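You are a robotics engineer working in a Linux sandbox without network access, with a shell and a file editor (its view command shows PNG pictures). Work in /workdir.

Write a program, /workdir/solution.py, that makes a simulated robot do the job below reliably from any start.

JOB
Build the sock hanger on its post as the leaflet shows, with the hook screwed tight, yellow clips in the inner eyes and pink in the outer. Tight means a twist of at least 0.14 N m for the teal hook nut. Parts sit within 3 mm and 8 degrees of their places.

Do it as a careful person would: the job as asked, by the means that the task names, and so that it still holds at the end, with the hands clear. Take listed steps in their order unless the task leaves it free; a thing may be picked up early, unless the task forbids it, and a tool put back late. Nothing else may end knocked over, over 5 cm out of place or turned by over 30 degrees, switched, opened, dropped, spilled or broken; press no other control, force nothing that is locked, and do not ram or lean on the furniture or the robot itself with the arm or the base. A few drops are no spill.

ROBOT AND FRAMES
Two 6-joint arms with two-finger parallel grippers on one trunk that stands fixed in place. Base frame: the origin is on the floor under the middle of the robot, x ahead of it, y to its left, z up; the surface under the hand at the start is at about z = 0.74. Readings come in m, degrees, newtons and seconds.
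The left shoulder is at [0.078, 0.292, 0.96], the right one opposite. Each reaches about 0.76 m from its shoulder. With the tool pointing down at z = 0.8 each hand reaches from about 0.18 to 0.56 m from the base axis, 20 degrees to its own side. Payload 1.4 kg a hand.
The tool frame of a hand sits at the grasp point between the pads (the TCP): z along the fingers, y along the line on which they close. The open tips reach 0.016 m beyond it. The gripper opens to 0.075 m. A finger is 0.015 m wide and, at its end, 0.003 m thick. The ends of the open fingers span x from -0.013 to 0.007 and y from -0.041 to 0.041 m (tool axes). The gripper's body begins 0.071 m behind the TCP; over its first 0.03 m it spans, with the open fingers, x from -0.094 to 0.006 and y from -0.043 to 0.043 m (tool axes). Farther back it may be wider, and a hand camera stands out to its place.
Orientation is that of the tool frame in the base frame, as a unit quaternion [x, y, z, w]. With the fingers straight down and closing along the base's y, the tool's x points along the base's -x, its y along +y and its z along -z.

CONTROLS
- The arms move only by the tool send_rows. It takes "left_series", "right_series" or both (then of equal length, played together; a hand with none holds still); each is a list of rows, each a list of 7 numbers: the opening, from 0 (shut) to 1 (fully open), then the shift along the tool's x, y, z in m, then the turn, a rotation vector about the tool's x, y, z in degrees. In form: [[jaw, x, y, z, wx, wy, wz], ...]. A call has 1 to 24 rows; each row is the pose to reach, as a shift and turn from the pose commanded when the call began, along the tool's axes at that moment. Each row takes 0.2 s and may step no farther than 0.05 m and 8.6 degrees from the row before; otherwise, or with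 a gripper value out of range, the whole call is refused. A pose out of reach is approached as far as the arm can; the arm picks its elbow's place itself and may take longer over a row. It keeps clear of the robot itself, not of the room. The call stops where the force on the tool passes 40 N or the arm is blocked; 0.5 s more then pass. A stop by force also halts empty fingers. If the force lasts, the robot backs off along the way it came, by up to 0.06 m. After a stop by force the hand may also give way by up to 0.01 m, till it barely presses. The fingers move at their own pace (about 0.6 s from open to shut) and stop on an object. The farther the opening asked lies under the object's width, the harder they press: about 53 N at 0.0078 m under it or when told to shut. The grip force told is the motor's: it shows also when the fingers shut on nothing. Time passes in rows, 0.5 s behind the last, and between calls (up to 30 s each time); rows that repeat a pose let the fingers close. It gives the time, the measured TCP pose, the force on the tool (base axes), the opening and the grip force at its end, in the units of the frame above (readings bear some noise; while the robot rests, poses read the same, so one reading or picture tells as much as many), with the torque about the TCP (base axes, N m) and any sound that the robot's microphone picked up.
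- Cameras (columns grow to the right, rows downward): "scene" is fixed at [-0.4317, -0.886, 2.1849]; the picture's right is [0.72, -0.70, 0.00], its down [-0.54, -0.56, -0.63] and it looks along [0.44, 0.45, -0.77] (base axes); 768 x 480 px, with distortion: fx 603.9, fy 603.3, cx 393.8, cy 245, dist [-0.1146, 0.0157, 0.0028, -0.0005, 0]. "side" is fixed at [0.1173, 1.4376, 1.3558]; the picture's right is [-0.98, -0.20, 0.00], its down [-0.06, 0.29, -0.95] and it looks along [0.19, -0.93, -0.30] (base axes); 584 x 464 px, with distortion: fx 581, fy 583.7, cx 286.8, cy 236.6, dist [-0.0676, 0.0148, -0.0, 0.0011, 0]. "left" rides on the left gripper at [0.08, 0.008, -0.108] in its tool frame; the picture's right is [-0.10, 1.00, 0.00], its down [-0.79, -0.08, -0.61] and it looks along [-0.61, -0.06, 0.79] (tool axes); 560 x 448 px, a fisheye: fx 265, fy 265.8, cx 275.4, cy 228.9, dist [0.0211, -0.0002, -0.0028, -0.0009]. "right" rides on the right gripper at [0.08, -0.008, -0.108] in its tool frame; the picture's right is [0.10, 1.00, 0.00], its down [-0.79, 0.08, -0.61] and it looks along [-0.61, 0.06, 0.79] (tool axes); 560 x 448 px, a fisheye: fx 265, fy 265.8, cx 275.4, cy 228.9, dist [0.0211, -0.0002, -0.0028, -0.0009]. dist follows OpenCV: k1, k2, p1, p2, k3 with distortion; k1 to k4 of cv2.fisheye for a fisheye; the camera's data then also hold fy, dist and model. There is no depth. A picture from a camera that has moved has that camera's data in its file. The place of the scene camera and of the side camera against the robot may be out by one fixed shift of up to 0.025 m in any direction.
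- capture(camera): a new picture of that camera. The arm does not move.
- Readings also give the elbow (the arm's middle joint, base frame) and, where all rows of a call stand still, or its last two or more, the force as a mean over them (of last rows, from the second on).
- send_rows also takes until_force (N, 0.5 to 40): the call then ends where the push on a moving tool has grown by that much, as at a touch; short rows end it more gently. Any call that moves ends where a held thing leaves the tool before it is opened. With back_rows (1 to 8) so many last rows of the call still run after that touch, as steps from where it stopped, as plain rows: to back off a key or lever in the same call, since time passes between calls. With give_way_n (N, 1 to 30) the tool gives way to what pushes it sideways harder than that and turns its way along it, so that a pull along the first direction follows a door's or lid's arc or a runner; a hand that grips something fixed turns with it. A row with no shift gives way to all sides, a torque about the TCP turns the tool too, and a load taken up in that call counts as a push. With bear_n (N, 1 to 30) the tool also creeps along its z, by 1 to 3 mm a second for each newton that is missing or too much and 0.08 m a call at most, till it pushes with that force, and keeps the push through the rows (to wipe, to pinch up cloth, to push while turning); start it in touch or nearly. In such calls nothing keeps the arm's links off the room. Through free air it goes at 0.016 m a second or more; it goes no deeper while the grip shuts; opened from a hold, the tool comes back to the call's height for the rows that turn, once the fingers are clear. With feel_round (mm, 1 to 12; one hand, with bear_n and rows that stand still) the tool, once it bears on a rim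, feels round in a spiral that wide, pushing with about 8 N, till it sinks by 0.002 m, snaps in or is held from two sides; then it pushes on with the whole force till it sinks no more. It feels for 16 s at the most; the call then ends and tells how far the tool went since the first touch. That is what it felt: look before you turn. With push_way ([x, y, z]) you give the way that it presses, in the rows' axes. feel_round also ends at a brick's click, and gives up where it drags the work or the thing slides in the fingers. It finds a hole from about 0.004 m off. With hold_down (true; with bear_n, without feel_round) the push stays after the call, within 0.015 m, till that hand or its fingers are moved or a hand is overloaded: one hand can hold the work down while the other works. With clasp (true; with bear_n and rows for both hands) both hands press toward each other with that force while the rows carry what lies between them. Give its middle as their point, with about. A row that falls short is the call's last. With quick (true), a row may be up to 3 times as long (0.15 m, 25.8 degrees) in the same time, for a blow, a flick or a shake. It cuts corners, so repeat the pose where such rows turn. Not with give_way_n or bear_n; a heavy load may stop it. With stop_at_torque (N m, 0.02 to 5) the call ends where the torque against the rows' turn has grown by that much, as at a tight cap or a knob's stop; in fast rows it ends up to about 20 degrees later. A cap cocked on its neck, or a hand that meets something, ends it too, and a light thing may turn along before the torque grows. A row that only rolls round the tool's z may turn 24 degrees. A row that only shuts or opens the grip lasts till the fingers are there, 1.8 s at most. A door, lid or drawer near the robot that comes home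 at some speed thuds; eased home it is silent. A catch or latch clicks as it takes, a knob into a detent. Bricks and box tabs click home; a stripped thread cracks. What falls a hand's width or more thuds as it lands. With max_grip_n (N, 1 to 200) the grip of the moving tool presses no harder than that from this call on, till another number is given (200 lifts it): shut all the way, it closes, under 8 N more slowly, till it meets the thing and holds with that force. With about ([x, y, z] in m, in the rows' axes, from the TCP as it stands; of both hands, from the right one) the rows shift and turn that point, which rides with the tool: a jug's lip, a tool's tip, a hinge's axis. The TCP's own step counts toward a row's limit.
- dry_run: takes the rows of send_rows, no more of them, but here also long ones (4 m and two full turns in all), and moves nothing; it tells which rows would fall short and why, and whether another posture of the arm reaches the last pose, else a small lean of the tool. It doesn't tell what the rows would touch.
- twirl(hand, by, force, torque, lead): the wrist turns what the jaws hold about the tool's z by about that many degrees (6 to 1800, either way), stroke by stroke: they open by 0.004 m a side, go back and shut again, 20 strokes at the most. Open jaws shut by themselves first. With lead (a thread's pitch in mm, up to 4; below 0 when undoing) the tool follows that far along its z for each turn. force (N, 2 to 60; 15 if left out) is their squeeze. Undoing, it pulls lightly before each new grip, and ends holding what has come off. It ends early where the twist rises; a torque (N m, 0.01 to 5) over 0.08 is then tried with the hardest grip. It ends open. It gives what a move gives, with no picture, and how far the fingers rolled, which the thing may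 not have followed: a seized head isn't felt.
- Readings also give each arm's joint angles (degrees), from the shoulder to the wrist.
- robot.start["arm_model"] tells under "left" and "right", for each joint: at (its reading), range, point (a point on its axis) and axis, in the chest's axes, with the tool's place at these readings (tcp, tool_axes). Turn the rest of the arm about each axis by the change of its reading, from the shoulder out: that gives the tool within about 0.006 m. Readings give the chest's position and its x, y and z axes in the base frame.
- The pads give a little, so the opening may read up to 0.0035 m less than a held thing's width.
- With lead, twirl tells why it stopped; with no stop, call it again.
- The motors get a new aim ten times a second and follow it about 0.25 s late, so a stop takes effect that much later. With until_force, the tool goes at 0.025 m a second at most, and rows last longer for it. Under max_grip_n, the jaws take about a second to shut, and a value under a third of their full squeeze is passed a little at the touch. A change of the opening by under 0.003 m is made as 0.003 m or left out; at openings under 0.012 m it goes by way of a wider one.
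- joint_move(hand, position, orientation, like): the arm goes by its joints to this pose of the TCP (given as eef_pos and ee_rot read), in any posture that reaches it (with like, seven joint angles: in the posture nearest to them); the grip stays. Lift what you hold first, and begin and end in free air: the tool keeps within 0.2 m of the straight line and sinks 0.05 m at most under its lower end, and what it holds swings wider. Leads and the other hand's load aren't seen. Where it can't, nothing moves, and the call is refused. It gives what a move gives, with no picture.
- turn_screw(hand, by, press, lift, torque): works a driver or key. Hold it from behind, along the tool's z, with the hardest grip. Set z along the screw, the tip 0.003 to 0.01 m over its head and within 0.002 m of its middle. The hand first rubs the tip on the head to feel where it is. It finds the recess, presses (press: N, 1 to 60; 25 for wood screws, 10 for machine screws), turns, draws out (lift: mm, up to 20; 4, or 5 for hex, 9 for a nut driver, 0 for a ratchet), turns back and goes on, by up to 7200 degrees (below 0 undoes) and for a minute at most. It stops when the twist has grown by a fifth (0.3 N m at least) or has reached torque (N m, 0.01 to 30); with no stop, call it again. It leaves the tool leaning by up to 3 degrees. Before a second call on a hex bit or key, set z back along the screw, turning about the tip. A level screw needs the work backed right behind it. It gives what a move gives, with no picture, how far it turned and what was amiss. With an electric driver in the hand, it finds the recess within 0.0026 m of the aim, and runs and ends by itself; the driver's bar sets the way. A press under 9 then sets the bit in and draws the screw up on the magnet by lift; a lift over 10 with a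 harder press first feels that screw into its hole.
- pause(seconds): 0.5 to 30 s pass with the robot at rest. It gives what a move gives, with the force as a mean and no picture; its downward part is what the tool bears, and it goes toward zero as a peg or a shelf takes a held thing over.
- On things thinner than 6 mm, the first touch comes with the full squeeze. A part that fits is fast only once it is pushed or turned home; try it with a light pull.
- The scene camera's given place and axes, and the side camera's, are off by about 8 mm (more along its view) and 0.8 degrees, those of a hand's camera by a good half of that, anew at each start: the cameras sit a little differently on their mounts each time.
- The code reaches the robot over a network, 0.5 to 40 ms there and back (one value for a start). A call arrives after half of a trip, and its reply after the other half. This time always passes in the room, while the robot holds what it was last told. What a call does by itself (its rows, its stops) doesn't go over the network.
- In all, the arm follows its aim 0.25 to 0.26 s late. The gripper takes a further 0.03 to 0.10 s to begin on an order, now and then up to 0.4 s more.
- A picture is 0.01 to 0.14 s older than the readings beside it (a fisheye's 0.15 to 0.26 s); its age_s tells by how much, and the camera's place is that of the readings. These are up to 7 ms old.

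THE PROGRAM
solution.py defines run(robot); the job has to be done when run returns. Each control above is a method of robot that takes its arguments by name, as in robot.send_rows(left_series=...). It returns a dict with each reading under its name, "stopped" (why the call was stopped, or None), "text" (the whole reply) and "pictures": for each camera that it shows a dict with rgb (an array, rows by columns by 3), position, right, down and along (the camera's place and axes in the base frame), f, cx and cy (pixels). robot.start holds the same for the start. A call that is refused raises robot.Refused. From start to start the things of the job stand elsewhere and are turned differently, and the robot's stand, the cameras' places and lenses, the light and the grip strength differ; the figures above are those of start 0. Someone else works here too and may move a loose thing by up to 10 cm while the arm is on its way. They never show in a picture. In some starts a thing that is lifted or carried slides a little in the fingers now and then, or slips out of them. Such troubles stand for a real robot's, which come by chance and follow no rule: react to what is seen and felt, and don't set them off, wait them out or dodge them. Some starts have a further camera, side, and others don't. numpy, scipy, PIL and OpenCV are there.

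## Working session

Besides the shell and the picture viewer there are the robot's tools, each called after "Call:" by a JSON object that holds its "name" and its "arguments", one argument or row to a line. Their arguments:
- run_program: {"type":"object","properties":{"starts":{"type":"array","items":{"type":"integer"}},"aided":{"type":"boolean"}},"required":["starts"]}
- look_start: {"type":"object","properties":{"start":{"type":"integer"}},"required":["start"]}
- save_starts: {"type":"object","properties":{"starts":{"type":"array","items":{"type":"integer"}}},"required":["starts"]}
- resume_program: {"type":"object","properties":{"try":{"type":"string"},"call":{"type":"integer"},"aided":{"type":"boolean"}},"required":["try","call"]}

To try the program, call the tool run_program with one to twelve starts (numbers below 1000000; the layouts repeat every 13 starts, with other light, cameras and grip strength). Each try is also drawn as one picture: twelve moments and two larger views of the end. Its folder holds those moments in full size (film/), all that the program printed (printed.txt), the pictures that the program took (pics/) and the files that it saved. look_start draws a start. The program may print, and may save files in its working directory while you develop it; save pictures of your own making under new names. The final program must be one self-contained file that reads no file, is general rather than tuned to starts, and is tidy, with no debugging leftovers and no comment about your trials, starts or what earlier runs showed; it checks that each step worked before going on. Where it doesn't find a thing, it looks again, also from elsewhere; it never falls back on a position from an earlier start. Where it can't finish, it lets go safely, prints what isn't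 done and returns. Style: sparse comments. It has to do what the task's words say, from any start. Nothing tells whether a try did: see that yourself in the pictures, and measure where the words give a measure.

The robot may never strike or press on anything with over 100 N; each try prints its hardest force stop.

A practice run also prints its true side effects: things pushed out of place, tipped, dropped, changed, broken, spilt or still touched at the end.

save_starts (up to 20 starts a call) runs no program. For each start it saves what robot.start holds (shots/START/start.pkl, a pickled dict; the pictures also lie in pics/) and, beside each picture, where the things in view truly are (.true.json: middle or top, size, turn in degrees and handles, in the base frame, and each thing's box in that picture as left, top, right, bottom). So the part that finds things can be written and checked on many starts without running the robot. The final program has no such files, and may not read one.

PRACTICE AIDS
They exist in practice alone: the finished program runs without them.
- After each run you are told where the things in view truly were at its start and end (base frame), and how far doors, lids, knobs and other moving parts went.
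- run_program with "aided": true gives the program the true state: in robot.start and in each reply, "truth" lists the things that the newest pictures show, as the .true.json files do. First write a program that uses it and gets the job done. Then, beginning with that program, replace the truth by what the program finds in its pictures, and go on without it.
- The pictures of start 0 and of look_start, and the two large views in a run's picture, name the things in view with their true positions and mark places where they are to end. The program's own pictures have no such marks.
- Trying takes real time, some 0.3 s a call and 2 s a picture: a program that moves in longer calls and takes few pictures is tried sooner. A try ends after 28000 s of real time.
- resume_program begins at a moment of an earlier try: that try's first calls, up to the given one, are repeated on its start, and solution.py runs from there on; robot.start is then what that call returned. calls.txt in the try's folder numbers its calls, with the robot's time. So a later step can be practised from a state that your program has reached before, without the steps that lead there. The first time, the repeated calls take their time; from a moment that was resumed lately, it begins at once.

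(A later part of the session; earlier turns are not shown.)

Call:
{"name": "run_program", "arguments": {
  "starts": [1,4,5,6,9,12],
  "aided": true
}}

```text
start 1: the program ran to its end; ended at 38 s after 38 calls; force stops 0; side effects: none; picture: runs/006_start1/film.png
truly, at the start (base frame, m): teal hanger arm middle [0.45, 0.11, 0.764], turned 0.0 degrees; yellow sock clip middle [0.414, -0.428, 0.794], turned 141.0 degrees; pink sock clip middle [0.43, -0.519, 0.794], turned -90.0 degrees; teal hanger arm middle [0.45, 0.053, 0.764], turned 0.0 degrees; yellow sock clip middle [0.43, -0.573, 0.794], turned -90.0 degrees; pink sock clip middle [0.43, -0.627, 0.794], turned -90.0 degrees; teal hanger arm middle [0.45, -0.004, 0.764], turned 0.0 degrees; yellow sock clip middle [0.54, -0.519, 0.794], turned -90.0 degrees; pink sock clip middle [0.54, -0.465, 0.794], turned -90.0 degrees; teal hanger arm middle [0.45, -0.061, 0.764], turned 0.0 degrees; yellow sock clip middle [0.566, -0.63, 0.757], turned -117.0 degrees; pink sock clip middle [0.54, -0.573, 0.794], turned -90.0 degrees; white clamp disc middle [0.59, -0.025, 0.761], turned -90.0 degrees; teal hook nut middle [0.388, 0.184, 0.753], turned -152.0 degrees; hanger hub middle [0.525, -0.26, 0.82], turned -90.0 degrees; brown work board middle [0.505, -0.26, 0.778], turned -90.0 degrees
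truly, at the end (base frame, m): teal hanger arm middle [0.45, 0.11, 0.764], turned 0.0 degrees; yellow sock clip middle [0.414, -0.428, 0.794], turned 141.0 degrees; pink sock clip middle [0.43, -0.519, 0.794], turned -90.0 degrees; teal hanger arm middle [0.45, 0.053, 0.764], turned 0.0 degrees; yellow sock clip middle [0.43, -0.573, 0.794], turned -90.0 degrees; pink sock clip middle [0.43, -0.627, 0.794], turned -90.0 degrees; teal hanger arm middle [0.45, -0.004, 0.764], turned 0.0 degrees; yellow sock clip middle [0.54, -0.519, 0.794], turned -90.0 degrees; pink sock clip middle [0.54, -0.465, 0.794], turned -90.0 degrees; teal hanger arm middle [0.45, -0.061, 0.764], turned 0.0 degrees; yellow sock clip middle [0.566, -0.63, 0.757], turned -117.0 degrees; pink sock clip middle [0.54, -0.573, 0.794], turned -90.0 degrees; white clamp disc middle [0.59, -0.025, 0.761], turned -90.0 degrees; teal hook nut middle [0.388, 0.184, 0.753], turned -152.0 degrees; hanger hub middle [0.525, -0.26, 0.82], turned -90.0 degrees; brown work board middle [0.505, -0.26, 0.778], turned -90.0 degrees

start 4: the program ran to its end; ended at 32 s after 36 calls; force stops 0; side effects: none; picture: runs/006_start4/film.png
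truly, at the start (base frame, m): teal hanger arm middle [0.35, 0.21, 0.764], turned 0.0 degrees; yellow sock clip middle [0.33, -0.365, 0.794], turned -90.0 degrees; pink sock clip middle [0.359, -0.417, 0.757], turned 88.0 degrees; teal hanger arm middle [0.35, 0.153, 0.764], turned 0.0 degrees; yellow sock clip middle [0.33, -0.473, 0.794], turned -90.0 degrees; pink sock clip middle [0.33, -0.527, 0.794], turned -90.0 degrees; teal hanger arm middle [0.35, 0.096, 0.764], turned 0.0 degrees; yellow sock clip middle [0.457, -0.423, 0.792], turned -101.0 degrees; pink sock clip middle [0.47, -0.357, 0.757], turned -59.0 degrees; teal hanger arm middle [0.35, 0.039, 0.764], turned 0.0 degrees; yellow sock clip middle [0.44, -0.527, 0.794], turned -90.0 degrees; pink sock clip middle [0.476, -0.473, 0.757], turned 162.0 degrees; white clamp disc middle [0.49, 0.075, 0.761], turned -90.0 degrees; teal hook nut middle [0.567, 0.117, 0.755], turned 102.0 degrees; hanger hub middle [0.425, -0.16, 0.82], turned -90.0 degrees; brown work board middle [0.405, -0.16, 0.778], turned -90.0 degrees
truly, at the end (base frame, m): teal hanger arm middle [0.35, 0.21, 0.764], turned 0.0 degrees; yellow sock clip middle [0.33, -0.365, 0.794], turned -90.0 degrees; pink sock clip middle [0.359, -0.417, 0.757], turned 88.0 degrees; teal hanger arm middle [0.35, 0.153, 0.764], turned 0.0 degrees; yellow sock clip middle [0.33, -0.473, 0.794], turned -90.0 degrees; pink sock clip middle [0.33, -0.527, 0.794], turned -90.0 degrees; teal hanger arm middle [0.35, 0.096, 0.764], turned 0.0 degrees; yellow sock clip middle [0.457, -0.423, 0.792], turned -101.0 degrees; pink sock clip middle [0.47, -0.357, 0.757], turned -59.0 degrees; teal hanger arm middle [0.35, 0.039, 0.764], turned 0.0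 degrees; yellow sock clip middle [0.44, -0.527, 0.794], turned -90.0 degrees; pink sock clip middle [0.476, -0.473, 0.757], turned 162.0 degrees; white clamp disc middle [0.49, 0.075, 0.761], turned -90.0 degrees; teal hook nut middle [0.567, 0.117, 0.755], turned 102.0 degrees; hanger hub middle [0.425, -0.16, 0.82], turned -90.0 degrees; brown work board middle [0.405, -0.16, 0.778], turned -90.0 degrees

start 5: the program ran to its end; ended at 33 s after 36 calls; force stops 0; side effects: none; picture: runs/006_start5/film.png
truly, at the start (base frame, m): teal hanger arm middle [0.4, 0.06, 0.764], turned 0.0 degrees; yellow sock clip middle [0.354, -0.516, 0.757], turned -120.0 degrees; pink sock clip middle [0.38, -0.569, 0.794], turned -90.0 degrees; teal hanger arm middle [0.4, 0.003, 0.764], turned 0.0 degrees; yellow sock clip middle [0.38, -0.623, 0.794], turned -90.0 degrees; pink sock clip middle [0.38, -0.677, 0.794], turned -90.0 degrees; teal hanger arm middle [0.4, -0.054, 0.764], turned 0.0 degrees; yellow sock clip middle [0.49, -0.569, 0.794], turned -90.0 degrees; pink sock clip middle [0.49, -0.515, 0.794], turned -90.0 degrees; teal hanger arm middle [0.4, -0.111, 0.764], turned 0.0 degrees; yellow sock clip middle [0.49, -0.677, 0.794], turned -90.0 degrees; pink sock clip middle [0.516, -0.617, 0.757], turned -94.0 degrees; white clamp disc middle [0.54, -0.075, 0.761], turned -90.0 degrees; teal hook nut middle [0.586, 0.082, 0.754], turned -89.0 degrees; hanger hub middle [0.475, -0.31, 0.82], turned -90.0 degrees; brown work board middle [0.455, -0.31, 0.778], turned -90.0 degrees
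truly, at the end (base frame, m): teal hanger arm middle [0.4, 0.06, 0.764], turned 0.0 degrees; yellow sock clip middle [0.354, -0.516, 0.757], turned -120.0 degrees; pink sock clip middle [0.38, -0.569, 0.794], turned -90.0 degrees; teal hanger arm middle [0.4, 0.003, 0.764], turned 0.0 degrees; yellow sock clip middle [0.38, -0.623, 0.794], turned -90.0 degrees; pink sock clip middle [0.38, -0.677, 0.794], turned -90.0 degrees; teal hanger arm middle [0.4, -0.054, 0.764], turned 0.0 degrees; yellow sock clip middle [0.49, -0.569, 0.794], turned -90.0 degrees; pink sock clip middle [0.49, -0.515, 0.794], turned -90.0 degrees; teal hanger arm middle [0.4, -0.111, 0.764], turned 0.0 degrees; yellow sock clip middle [0.49, -0.677, 0.794], turned -90.0 degrees; pink sock clip middle [0.516, -0.617, 0.757], turned -94.0 degrees; white clamp disc middle [0.54, -0.075, 0.761], turned -90.0 degrees; teal hook nut middle [0.586, 0.082, 0.754], turned -89.0 degrees; hanger hub middle [0.475, -0.31, 0.82], turned -90.0 degrees; brown work board middle [0.455, -0.31, 0.778], turned -90.0 degrees

start 6: the program ran to its end; ended at 34 s after 38 calls; force stops 0; side effects: none; picture: runs/006_start6/film.png
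truly, at the start (base frame, m): teal hanger arm middle [0.35, 0.11, 0.764], turned 0.0 degrees; yellow sock clip middle [0.33, -0.465, 0.794], turned -90.0 degrees; pink sock clip middle [0.33, -0.519, 0.794], turned -90.0 degrees; teal hanger arm middle [0.35, 0.053, 0.764], turned 0.0 degrees; yellow sock clip middle [0.357, -0.579, 0.757], turned 118.0 degrees; pink sock clip middle [0.309, -0.615, 0.757], turned -106.0 degrees; teal hanger arm middle [0.35, -0.004, 0.764], turned 0.0 degrees; yellow sock clip middle [0.44, -0.519, 0.794], turned -90.0 degrees; pink sock clip middle [0.44, -0.465, 0.794], turned -90.0 degrees; teal hanger arm middle [0.35, -0.061, 0.764], turned 0.0 degrees; yellow sock clip middle [0.44, -0.627, 0.794], turned -90.0 degrees; pink sock clip middle [0.44, -0.573, 0.794], turned -90.0 degrees; white clamp disc middle [0.49, -0.025, 0.761], turned -90.0 degrees; teal hook nut middle [0.461, 0.146, 0.754], turned 42.0 degrees; hanger hub middle [0.425, -0.26, 0.82], turned -90.0 degrees; brown work board middle [0.405, -0.26, 0.778], turned -90.0 degrees
truly, at the end (base frame, m): teal hanger arm middle [0.35, 0.11, 0.764], turned 0.0 degrees; yellow sock clip middle [0.33, -0.465, 0.794], turned -90.0 degrees; pink sock clip middle [0.33, -0.519, 0.794], turned -90.0 degrees; teal hanger arm middle [0.35, 0.053, 0.764], turned 0.0 degrees; yellow sock clip middle [0.357, -0.579, 0.757], turned 118.0 degrees; pink sock clip middle [0.309, -0.615, 0.757], turned -106.0 degrees; teal hanger arm middle [0.35, -0.004, 0.764], turned 0.0 degrees; yellow sock clip middle [0.44, -0.519, 0.794], turned -90.0 degrees; pink sock clip middle [0.44, -0.465, 0.794], turned -90.0 degrees; teal hanger arm middle [0.35, -0.061, 0.764], turned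 0.0 degrees; yellow sock clip middle [0.44, -0.627, 0.794], turned -90.0 degrees; pink sock clip middle [0.44, -0.573, 0.794], turned -90.0 degrees; white clamp disc middle [0.49, -0.025, 0.761], turned -90.0 degrees; teal hook nut middle [0.461, 0.146, 0.754], turned 42.0 degrees; hanger hub middle [0.425, -0.26, 0.82], turned -90.0 degrees; brown work board middle [0.405, -0.26, 0.778], turned -90.0 degrees

start 9: the program ran to its end; ended at 36 s after 38 calls; force stops 0; side effects: none; picture: runs/006_start9/film.png
truly, at the start (base frame, m): teal hanger arm middle [0.4, 0.21, 0.764], turned 0.0 degrees; yellow sock clip middle [0.38, -0.365, 0.794], turned -90.0 degrees; pink sock clip middle [0.355, -0.422, 0.757], turned -127.0 degrees; teal hanger arm middle [0.4, 0.153, 0.764], turned 0.0 degrees; yellow sock clip middle [0.38, -0.473, 0.794], turned -90.0 degrees; pink sock clip middle [0.38, -0.527, 0.794], turned -90.0 degrees; teal hanger arm middle [0.4, 0.096, 0.764], turned 0.0 degrees; yellow sock clip middle [0.454, -0.409, 0.757], turned 50.0 degrees; pink sock clip middle [0.49, -0.365, 0.794], turned -90.0 degrees; teal hanger arm middle [0.4, 0.039, 0.764], turned 0.0 degrees; yellow sock clip middle [0.49, -0.527, 0.794], turned -90.0 degrees; pink sock clip middle [0.49, -0.473, 0.794], turned -90.0 degrees; white clamp disc middle [0.54, 0.075, 0.761], turned -90.0 degrees; teal hook nut middle [0.52, 0.222, 0.759], turned 121.0 degrees; hanger hub middle [0.475, -0.16, 0.82], turned -90.0 degrees; brown work board middle [0.455, -0.16, 0.778], turned -90.0 degrees
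truly, at the end (base frame, m): teal hanger arm middle [0.4, 0.21, 0.764], turned 0.0 degrees; yellow sock clip middle [0.38, -0.365, 0.794], turned -90.0 degrees; pink sock clip middle [0.355, -0.422, 0.757], turned -127.0 degrees; teal hanger arm middle [0.4, 0.153, 0.764], turned 0.0 degrees; yellow sock clip middle [0.38, -0.473, 0.794], turned -90.0 degrees; pink sock clip middle [0.38, -0.527, 0.794], turned -90.0 degrees; teal hanger arm middle [0.4, 0.096, 0.764], turned 0.0 degrees; yellow sock clip middle [0.454, -0.409, 0.757], turned 50.0 degrees; pink sock clip middle [0.49, -0.365, 0.794], turned -90.0 degrees; teal hanger arm middle [0.4, 0.039, 0.764], turned 0.0 degrees; yellow sock clip middle [0.49, -0.527, 0.794], turned -90.0 degrees; pink sock clip middle [0.49, -0.473, 0.794], turned -90.0 degrees; white clamp disc middle [0.54, 0.075, 0.761], turned -90.0 degrees; teal hook nut middle [0.52, 0.222, 0.759], turned 121.0 degrees; hanger hub middle [0.475, -0.16, 0.82], turned -90.0 degrees; brown work board middle [0.455, -0.16, 0.778], turned -90.0 degrees

start 12: the program ran to its end; ended at 32 s after 36 calls; force stops 0; side effects: none; picture: runs/006_start12/film.png
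truly, at the start (base frame, m): teal hanger arm middle [0.45, 0.21, 0.764], turned 0.0 degrees; yellow sock clip middle [0.43, -0.365, 0.794], turned -90.0 degrees; pink sock clip middle [0.43, -0.419, 0.794], turned -90.0 degrees; teal hanger arm middle [0.45, 0.153, 0.764], turned 0.0 degrees; yellow sock clip middle [0.43, -0.473, 0.794], turned -90.0 degrees; pink sock clip middle [0.43, -0.527, 0.794], turned -90.0 degrees; teal hanger arm middle [0.45, 0.096, 0.764], turned 0.0 degrees; yellow sock clip middle [0.54, -0.419, 0.794], turned -90.0 degrees; pink sock clip middle [0.54, -0.365, 0.794], turned -90.0 degrees; teal hanger arm middle [0.45, 0.039, 0.764], turned 0.0 degrees; yellow sock clip middle [0.54, -0.527, 0.794], turned -90.0 degrees; pink sock clip middle [0.54, -0.473, 0.794], turned -90.0 degrees; white clamp disc middle [0.59, 0.075, 0.761], turned -90.0 degrees; teal hook nut middle [0.59, 0.268, 0.756], turned 129.0 degrees; hanger hub middle [0.525, -0.16, 0.82], turned -90.0 degrees; brown work board middle [0.505, -0.16, 0.778], turned -90.0 degrees
truly, at the end (base frame, m): teal hanger arm middle [0.45, 0.21, 0.764], turned 0.0 degrees; yellow sock clip middle [0.43, -0.365, 0.794], turned -90.0 degrees; pink sock clip middle [0.43, -0.419, 0.794], turned -90.0 degrees; teal hanger arm middle [0.45, 0.153, 0.764], turned 0.0 degrees; yellow sock clip middle [0.43, -0.473, 0.794], turned -90.0 degrees; pink sock clip middle [0.43, -0.527, 0.794], turned -90.0 degrees; teal hanger arm middle [0.45, 0.096, 0.764], turned 0.0 degrees; yellow sock clip middle [0.54, -0.419, 0.794], turned -90.0 degrees; pink sock clip middle [0.54, -0.365, 0.794], turned -90.0 degrees; teal hanger arm middle [0.45, 0.039, 0.764], turned 0.0 degrees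; yellow sock clip middle [0.54, -0.527, 0.794], turned -90.0 degrees; pink sock clip middle [0.54, -0.473, 0.794], turned -90.0 degrees; white clamp disc middle [0.59, 0.075, 0.761], turned -90.0 degrees; teal hook nut middle [0.59, 0.268, 0.756], turned 129.0 degrees; hanger hub middle [0.525, -0.16, 0.82], turned -90.0 degrees; brown work board middle [0.505, -0.16, 0.778], turned -90.0 degrees
```

```bash
cd /workdir; ls -l --time-style=full-iso runs/006_*/log.pkl runs/006_*/solution.py | awk '{print $7,$9}'
```

```text
23:44:24.449470154 runs/006_start1/log.pkl
23:43:19.546777443 runs/006_start1/solution.py
23:44:38.409470743 runs/006_start12/log.pkl
23:43:47.303158956 runs/006_start12/solution.py
23:44:14.493469734 runs/006_start4/log.pkl
23:43:19.961777810 runs/006_start4/solution.py
23:44:41.633470879 runs/006_start5/log.pkl
23:43:48.507661117 runs/006_start5/solution.py
23:44:22.757470083 runs/006_start6/log.pkl
23:43:19.759614325 runs/006_start6/solution.py
23:44:21.833470044 runs/006_start9/log.pkl
23:43:21.006325807 runs/006_start9/solution.py
```

```bash
cd /workdir; ls; wc -l src/*.py *.py; ls runs
```

```text
ba.py
cal.pkl
dims.json
dims.py
finger.json
mont.py
pics
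poses4.pkl
runs
shots
solution.py
src
start0
t1.py
t2.py
t3.py
t4.py
t5.py
t6.py
v
  141 src/a_geom.py
  127 src/b_solids.py
  212 src/d_view.py
   50 ba.py
   58 dims.py
   15 mont.py
   27 solution.py
   19 t1.py
   16 t2.py
   13 t3.py
   39 t4.py
   19 t5.py
   25 t6.py
  761 total
002_start2
004_start0
005_start10
005_start2
005_start7
006_start1
006_start12
006_start4
006_start5
006_start6
006_start9
```

```bash
cd /workdir; cat src/a_geom.py src/b_solids.py
```

```text
import itertools
import math

import cv2
import numpy as np
from scipy.spatial import ConvexHull
from scipy.spatial.transform import Rotation

MM = 0.001
DEG = math.pi / 180
EX, EY, EZ = np.eye(3)
HANDS = ("left", "right")


# ---------------------------------------------------------------- frames

def unit(v):
    return v / np.maximum(np.linalg.norm(v, axis=-1, keepdims=True), 1e-12)


def rot(vector):
    return Rotation.from_rotvec(vector).as_matrix()


def rotvec(matrix):
    return Rotation.from_matrix(matrix).as_rotvec()


def frame(position=(0, 0, 0), rotation=np.eye(3)):
    position, rotation = np.asarray(position, float), np.asarray(rotation, float)
    T = np.zeros(np.broadcast_shapes(position.shape[:-1], rotation.shape[:-2]) + (4, 4))
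    T[..., :3, :3], T[..., :3, 3], T[..., 3, 3] = rotation, position, 1
    return T


def spin(axis, angle):
    return frame(rotation=rot(np.multiply.outer(angle, axis)))


def inv(T):
    back = np.swapaxes(T[..., :3, :3], -1, -2)
    return frame(-(back @ T[..., :3, 3:])[..., 0], back)


def apply(T, points):
    return np.asarray(points) @ T[:3, :3].T + T[:3, 3]


def nudged(T, step):
    """T shifted and turned about its own origin, along the outer axes."""
    return frame(T[:3, 3] + step[:3], rot(step[3:]) @ T[:3, :3])


def gap(T, start):
    """The step for which nudged(start, step) is T."""
    return np.r_[T[:3, 3] - start[:3, 3], rotvec(T[:3, :3] @ start[:3, :3].T)]


def shifted(T, shift):
    T = T.copy()
    T[..., :3, 3] += shift
    return T


def along(axis, side=None):
    z = unit(np.asarray(axis, float))
    if side is None:
        side = EX if abs(z[0]) < 0.9 else EY
    x = unit(side - z * (side @ z))
    return np.column_stack([x, np.cross(z, x), z])


def tool_pose(position, heading=0.0, pitch=0.0, roll=0.0):
    """Fingers down, camera behind; pitch swings the fingers toward the heading."""
    turn = spin(EZ, heading) @ spin(EY, math.pi - np.asarray(pitch)) @ spin(EX, roll)
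    return frame(position, turn[..., :3, :3])


def wrap(angle):
    return (angle + math.pi) % (2 * math.pi) - math.pi


# ---------------------------------------------------------------- kinematics

SHOULDER = {"left": np.array([0.06, 0.3, 0.96]), "right": np.array([0.06, -0.3, 0.96])}
AXES = np.array([EZ, EY, EY, EY, EX, EZ])
LINKS = np.array([[0.02, 0, 0], [0, 0, 0.264], [-0.06, 0, 0.245], [0, 0, 0.074], [0, 0, 0],
                  [0.044, 0, 0.1663]])
LIMITS = np.radians([[-120, 120], [-60, 112], [32, 168], [-85, 85], [-82, 82], [-115, 115]])


def chain(hand, q):
    """Frames at the six joints and at the TCP."""
    q = np.asarray(q)
    frames = [frame(SHOULDER[hand] + np.zeros(q.shape[:-1] + (3,)))]
    for i in range(6):
        frames.append(frames[-1] @ spin(AXES[i], q[..., i]) @ frame(LINKS[i]))
    return frames


def forward(hand, q):
    return chain(hand, q)[-1]


def jacobian(hand, q):
    frames = chain(hand, q)
    axes = np.array([F[:3, :3] @ axis for F, axis in zip(frames, AXES)])
    levers = frames[-1][:3, 3] - np.array([F[:3, 3] for F in frames[:6]])
    return np.hstack([np.cross(axes, levers), axes]).T


def inverse(hand, T):
    """Joint angles for TCP poses; out of reach, the elbow comes out straight."""
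    R = T[..., :3, :3]
    wrist = T[..., :3, 3] - R @ LINKS[5] - SHOULDER[hand]
    swing = np.arctan2(wrist[..., 1], wrist[..., 0])
    R = spin(EZ, -swing)[..., :3, :3] @ R
    pitch = np.arctan2(R[..., 0, 2], R[..., 2, 2]) % (2 * math.pi)
    out = np.hypot(wrist[..., 0], wrist[..., 1]) - LINKS[0, 0] - LINKS[3, 2] * np.sin(pitch)
    up = wrist[..., 2] - LINKS[3, 2] * np.cos(pitch)
    upper, fore = np.linalg.norm(LINKS[1:3], axis=1)
    bend = np.arccos(np.clip((out ** 2 + up ** 2 - upper ** 2 - fore ** 2) / (2 * upper * fore), -1, 1))
    lift = np.arctan2(out, up) - np.arctan2(fore * np.sin(bend), upper + fore * np.cos(bend))
    elbow = bend + math.atan2(-LINKS[2, 0], LINKS[2, 2])
    return np.stack([swing, lift, elbow, pitch - lift - elbow, -np.arcsin(np.clip(R[..., 1, 2], -1, 1)),
                     np.arctan2(R[..., 1, 0], R[..., 1, 1])], axis=-1)


def slack(q):
    """Angle left to the nearest joint limit."""
    return np.minimum(q - LIMITS[:, 0], LIMITS[:, 1] - q).min(axis=-1)


def read_joints(reply, hand):
    """Joint angles, sharpened by the finer reading of the TCP."""
    q = np.radians(np.delete(reply[hand + "_joint angles"], 2)) - [0, 0, 0, 0, math.pi / 2, 0]
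    if hand == "left":
        q *= [-1, 1, 1, 1, -1, -1]
    J = jacobian(hand, q)[:3]
    miss = reply[hand + "_eef_pos"] - forward(hand, q)[:3, 3]
    return q + J.T @ np.linalg.solve(J @ J.T + 0.1 ** 2 * np.eye(3), miss)
from a_geom import *


# ---------------------------------------------------------------- solids

ROOM, GREY, WOOD, WHITE, TEAL, YELLOW, PINK, BLACK, STEEL = range(9)
PLANES = 10


class Solid:
    """A convex hull or a tube, with samples of its edges: point, tangent and both faces' normals."""

    def __init__(self, colour, edges, centre, radius, planes=None, tube=None, place=np.eye(4)):
        self.colour, self.edges, self.centre, self.radius = colour, edges, centre, radius
        self.planes = np.zeros((PLANES, 4)) if planes is None else planes
        self.tube = np.zeros(3) if tube is None else tube
        self.place = place


def fractions(count):
    return (np.arange(count) + 0.5) / count


def hull(colour, corners, step=4 * MM):
    corners = np.asarray(corners, float)
    shell = ConvexHull(corners)
    edges = []
    for i, j in zip(*np.nonzero(shell.neighbors > np.arange(len(shell.neighbors))[:, None])):
        first, second = shell.equations[i, :3], shell.equations[shell.neighbors[i, j], :3]
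        if first @ second < 0.99999:
            a, b = corners[np.delete(shell.simplices[i], j)]
            for f in fractions(max(1, round(np.linalg.norm(b - a) / step))):
                edges.append([a + f * (b - a), unit(b - a), first, second])
    planes = np.unique(shell.equations.round(7) + 0.0, axis=0)
    planes = planes[np.minimum(np.arange(PLANES), len(planes) - 1)]
    centre = (corners.min(0) + corners.max(0)) / 2
    return Solid(colour, np.array(edges), centre, np.linalg.norm(corners - centre, axis=1).max(), planes=planes)


def box(colour, xs, ys, zs, place=np.eye(4), step=4 * MM):
    return hull(colour, apply(place, np.array(list(itertools.product(xs, ys, zs))) * MM), step)


def tube(colour, start, end, radius, bore=0.0, rims=True):
    start, end, radius, bore = np.array(start) * MM, np.array(end) * MM, radius * MM, bore * MM
    half = np.linalg.norm(end - start) / 2
    place = frame((start + end) / 2, along(end - start))

    def spoke(angle):
        return np.array([math.cos(angle), math.sin(angle), 0])

    edges = []
    for r, out in ((radius, 1), (bore, -1)) if rims else ():
        for angle in 2 * math.pi * fractions(max(12, round(r * 2500))) if r else ():
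            for z in (-1, 1):
                edges.append([r * spoke(angle) + z * half * EZ, spoke(angle + math.pi / 2), z * EZ, out * spoke(angle)])
    for angle in 2 * math.pi * fractions(36):
        for f in fractions(max(1, round(half / (1.5 * MM)))):
            edges.append([radius * spoke(angle) + (2 * f - 1) * half * EZ, EZ,
                          spoke(angle - 5 * DEG), spoke(angle + 5 * DEG)])
    edges = np.array(edges) @ place[:3, :3].T
    edges[:, 0] += place[:3, 3]
    return Solid(colour, edges, place[:3, 3], math.hypot(radius, half), tube=np.array([radius, bore, half]), place=place)


def upright(colour, x, y, low, high, radius, bore=0.0):
    return tube(colour, (x, y, low), (x, y, high), radius, bore)


class Shape:
    """Solids that make up one rigid thing."""

    def __init__(self, solids):
        self.solids = solids
        self.edges = np.concatenate([s.edges for s in solids])
        self.edge_colour = np.concatenate([np.full(len(s.edges), s.colour) for s in solids])
        for name in ("colour", "centre", "radius", "planes", "tube", "place"):
            setattr(self, name, np.array([getattr(s, name) for s in solids]))


class Scene:
    """Shapes at their poses, for casting rays."""

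    def __init__(self, items):
        self.items = items
        self.owner = np.concatenate([np.full(len(shape.colour), i) for i, (shape, _) in enumerate(items)])
        self.centre = np.concatenate([apply(T, shape.centre) for shape, T in items])
        self.local = inv(np.concatenate([T @ shape.place for shape, T in items]))
        for name in ("colour", "radius", "planes", "tube"):
            setattr(self, name, np.concatenate([getattr(shape, name) for shape, _ in items]))

    def cast(self, eye, rays):
        """For each ray: the distance, colour and item of the first hit."""
        offset = self.centre - eye
        reach = rays @ offset.T
        near = ((offset ** 2).sum(1) - reach ** 2 < self.radius ** 2) & (reach > -self.radius)
        ray, solid = np.nonzero(near)
        origin = (self.local[:, :3, :3] @ eye + self.local[:, :3, 3])[solid]
        way = np.einsum("nij,nj->ni", self.local[solid, :3, :3], rays[ray])
        is_tube = self.tube[solid, 0] > 0
        distance = np.empty(len(ray))
        distance[is_tube] = hit_tubes(origin[is_tube], way[is_tube], self.tube[solid[is_tube]])
        distance[~is_tube] = hit_hulls(origin[~is_tube], way[~is_tube], self.planes[solid[~is_tube]])
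        depth, colour, owner = np.full(len(rays), np.inf), np.full(len(rays), ROOM), np.full(len(rays), -1)
        np.minimum.at(depth, ray, distance)
        first = np.isfinite(distance) & (distance == depth[ray])
        colour[ray[first]], owner[ray[first]] = self.colour[solid[first]], self.owner[solid[first]]
        return depth, colour, owner


def hit_hulls(origin, way, planes):
    height = np.einsum("nkj,nj->nk", planes[..., :3], origin) + planes[..., 3]
    slope = np.einsum("nkj,nj->nk", planes[..., :3], way) + 1e-12
    t = -height / slope
    enter, leave = np.where(slope < 0, t, -np.inf).max(1), np.where(slope > 0, t, np.inf).min(1)
    return np.where((enter < leave) & (enter > 0), enter, np.inf)


def hit_tubes(origin, way, size):
    a = (way[:, :2] ** 2).sum(1) + 1e-12
    middle = -(origin[:, :2] * way[:, :2]).sum(1) / a
    miss = (origin[:, :2] ** 2).sum(1) - a * middle ** 2
    outer, inner = np.sqrt(np.maximum(size[:, :2].T ** 2 - miss, 0) / a)
    ends = (np.array([[-1], [1]]) * size[:, 2] - origin[:, 2]) / (way[:, 2] + 1e-12)
    enter, leave = np.maximum(middle - outer, ends.min(0)), np.minimum(middle + outer, ends.max(0))
    enter = np.where(abs(enter - middle) < inner, middle + inner, enter)
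    return np.where((enter < leave) & (enter > 0), enter, np.inf)
```

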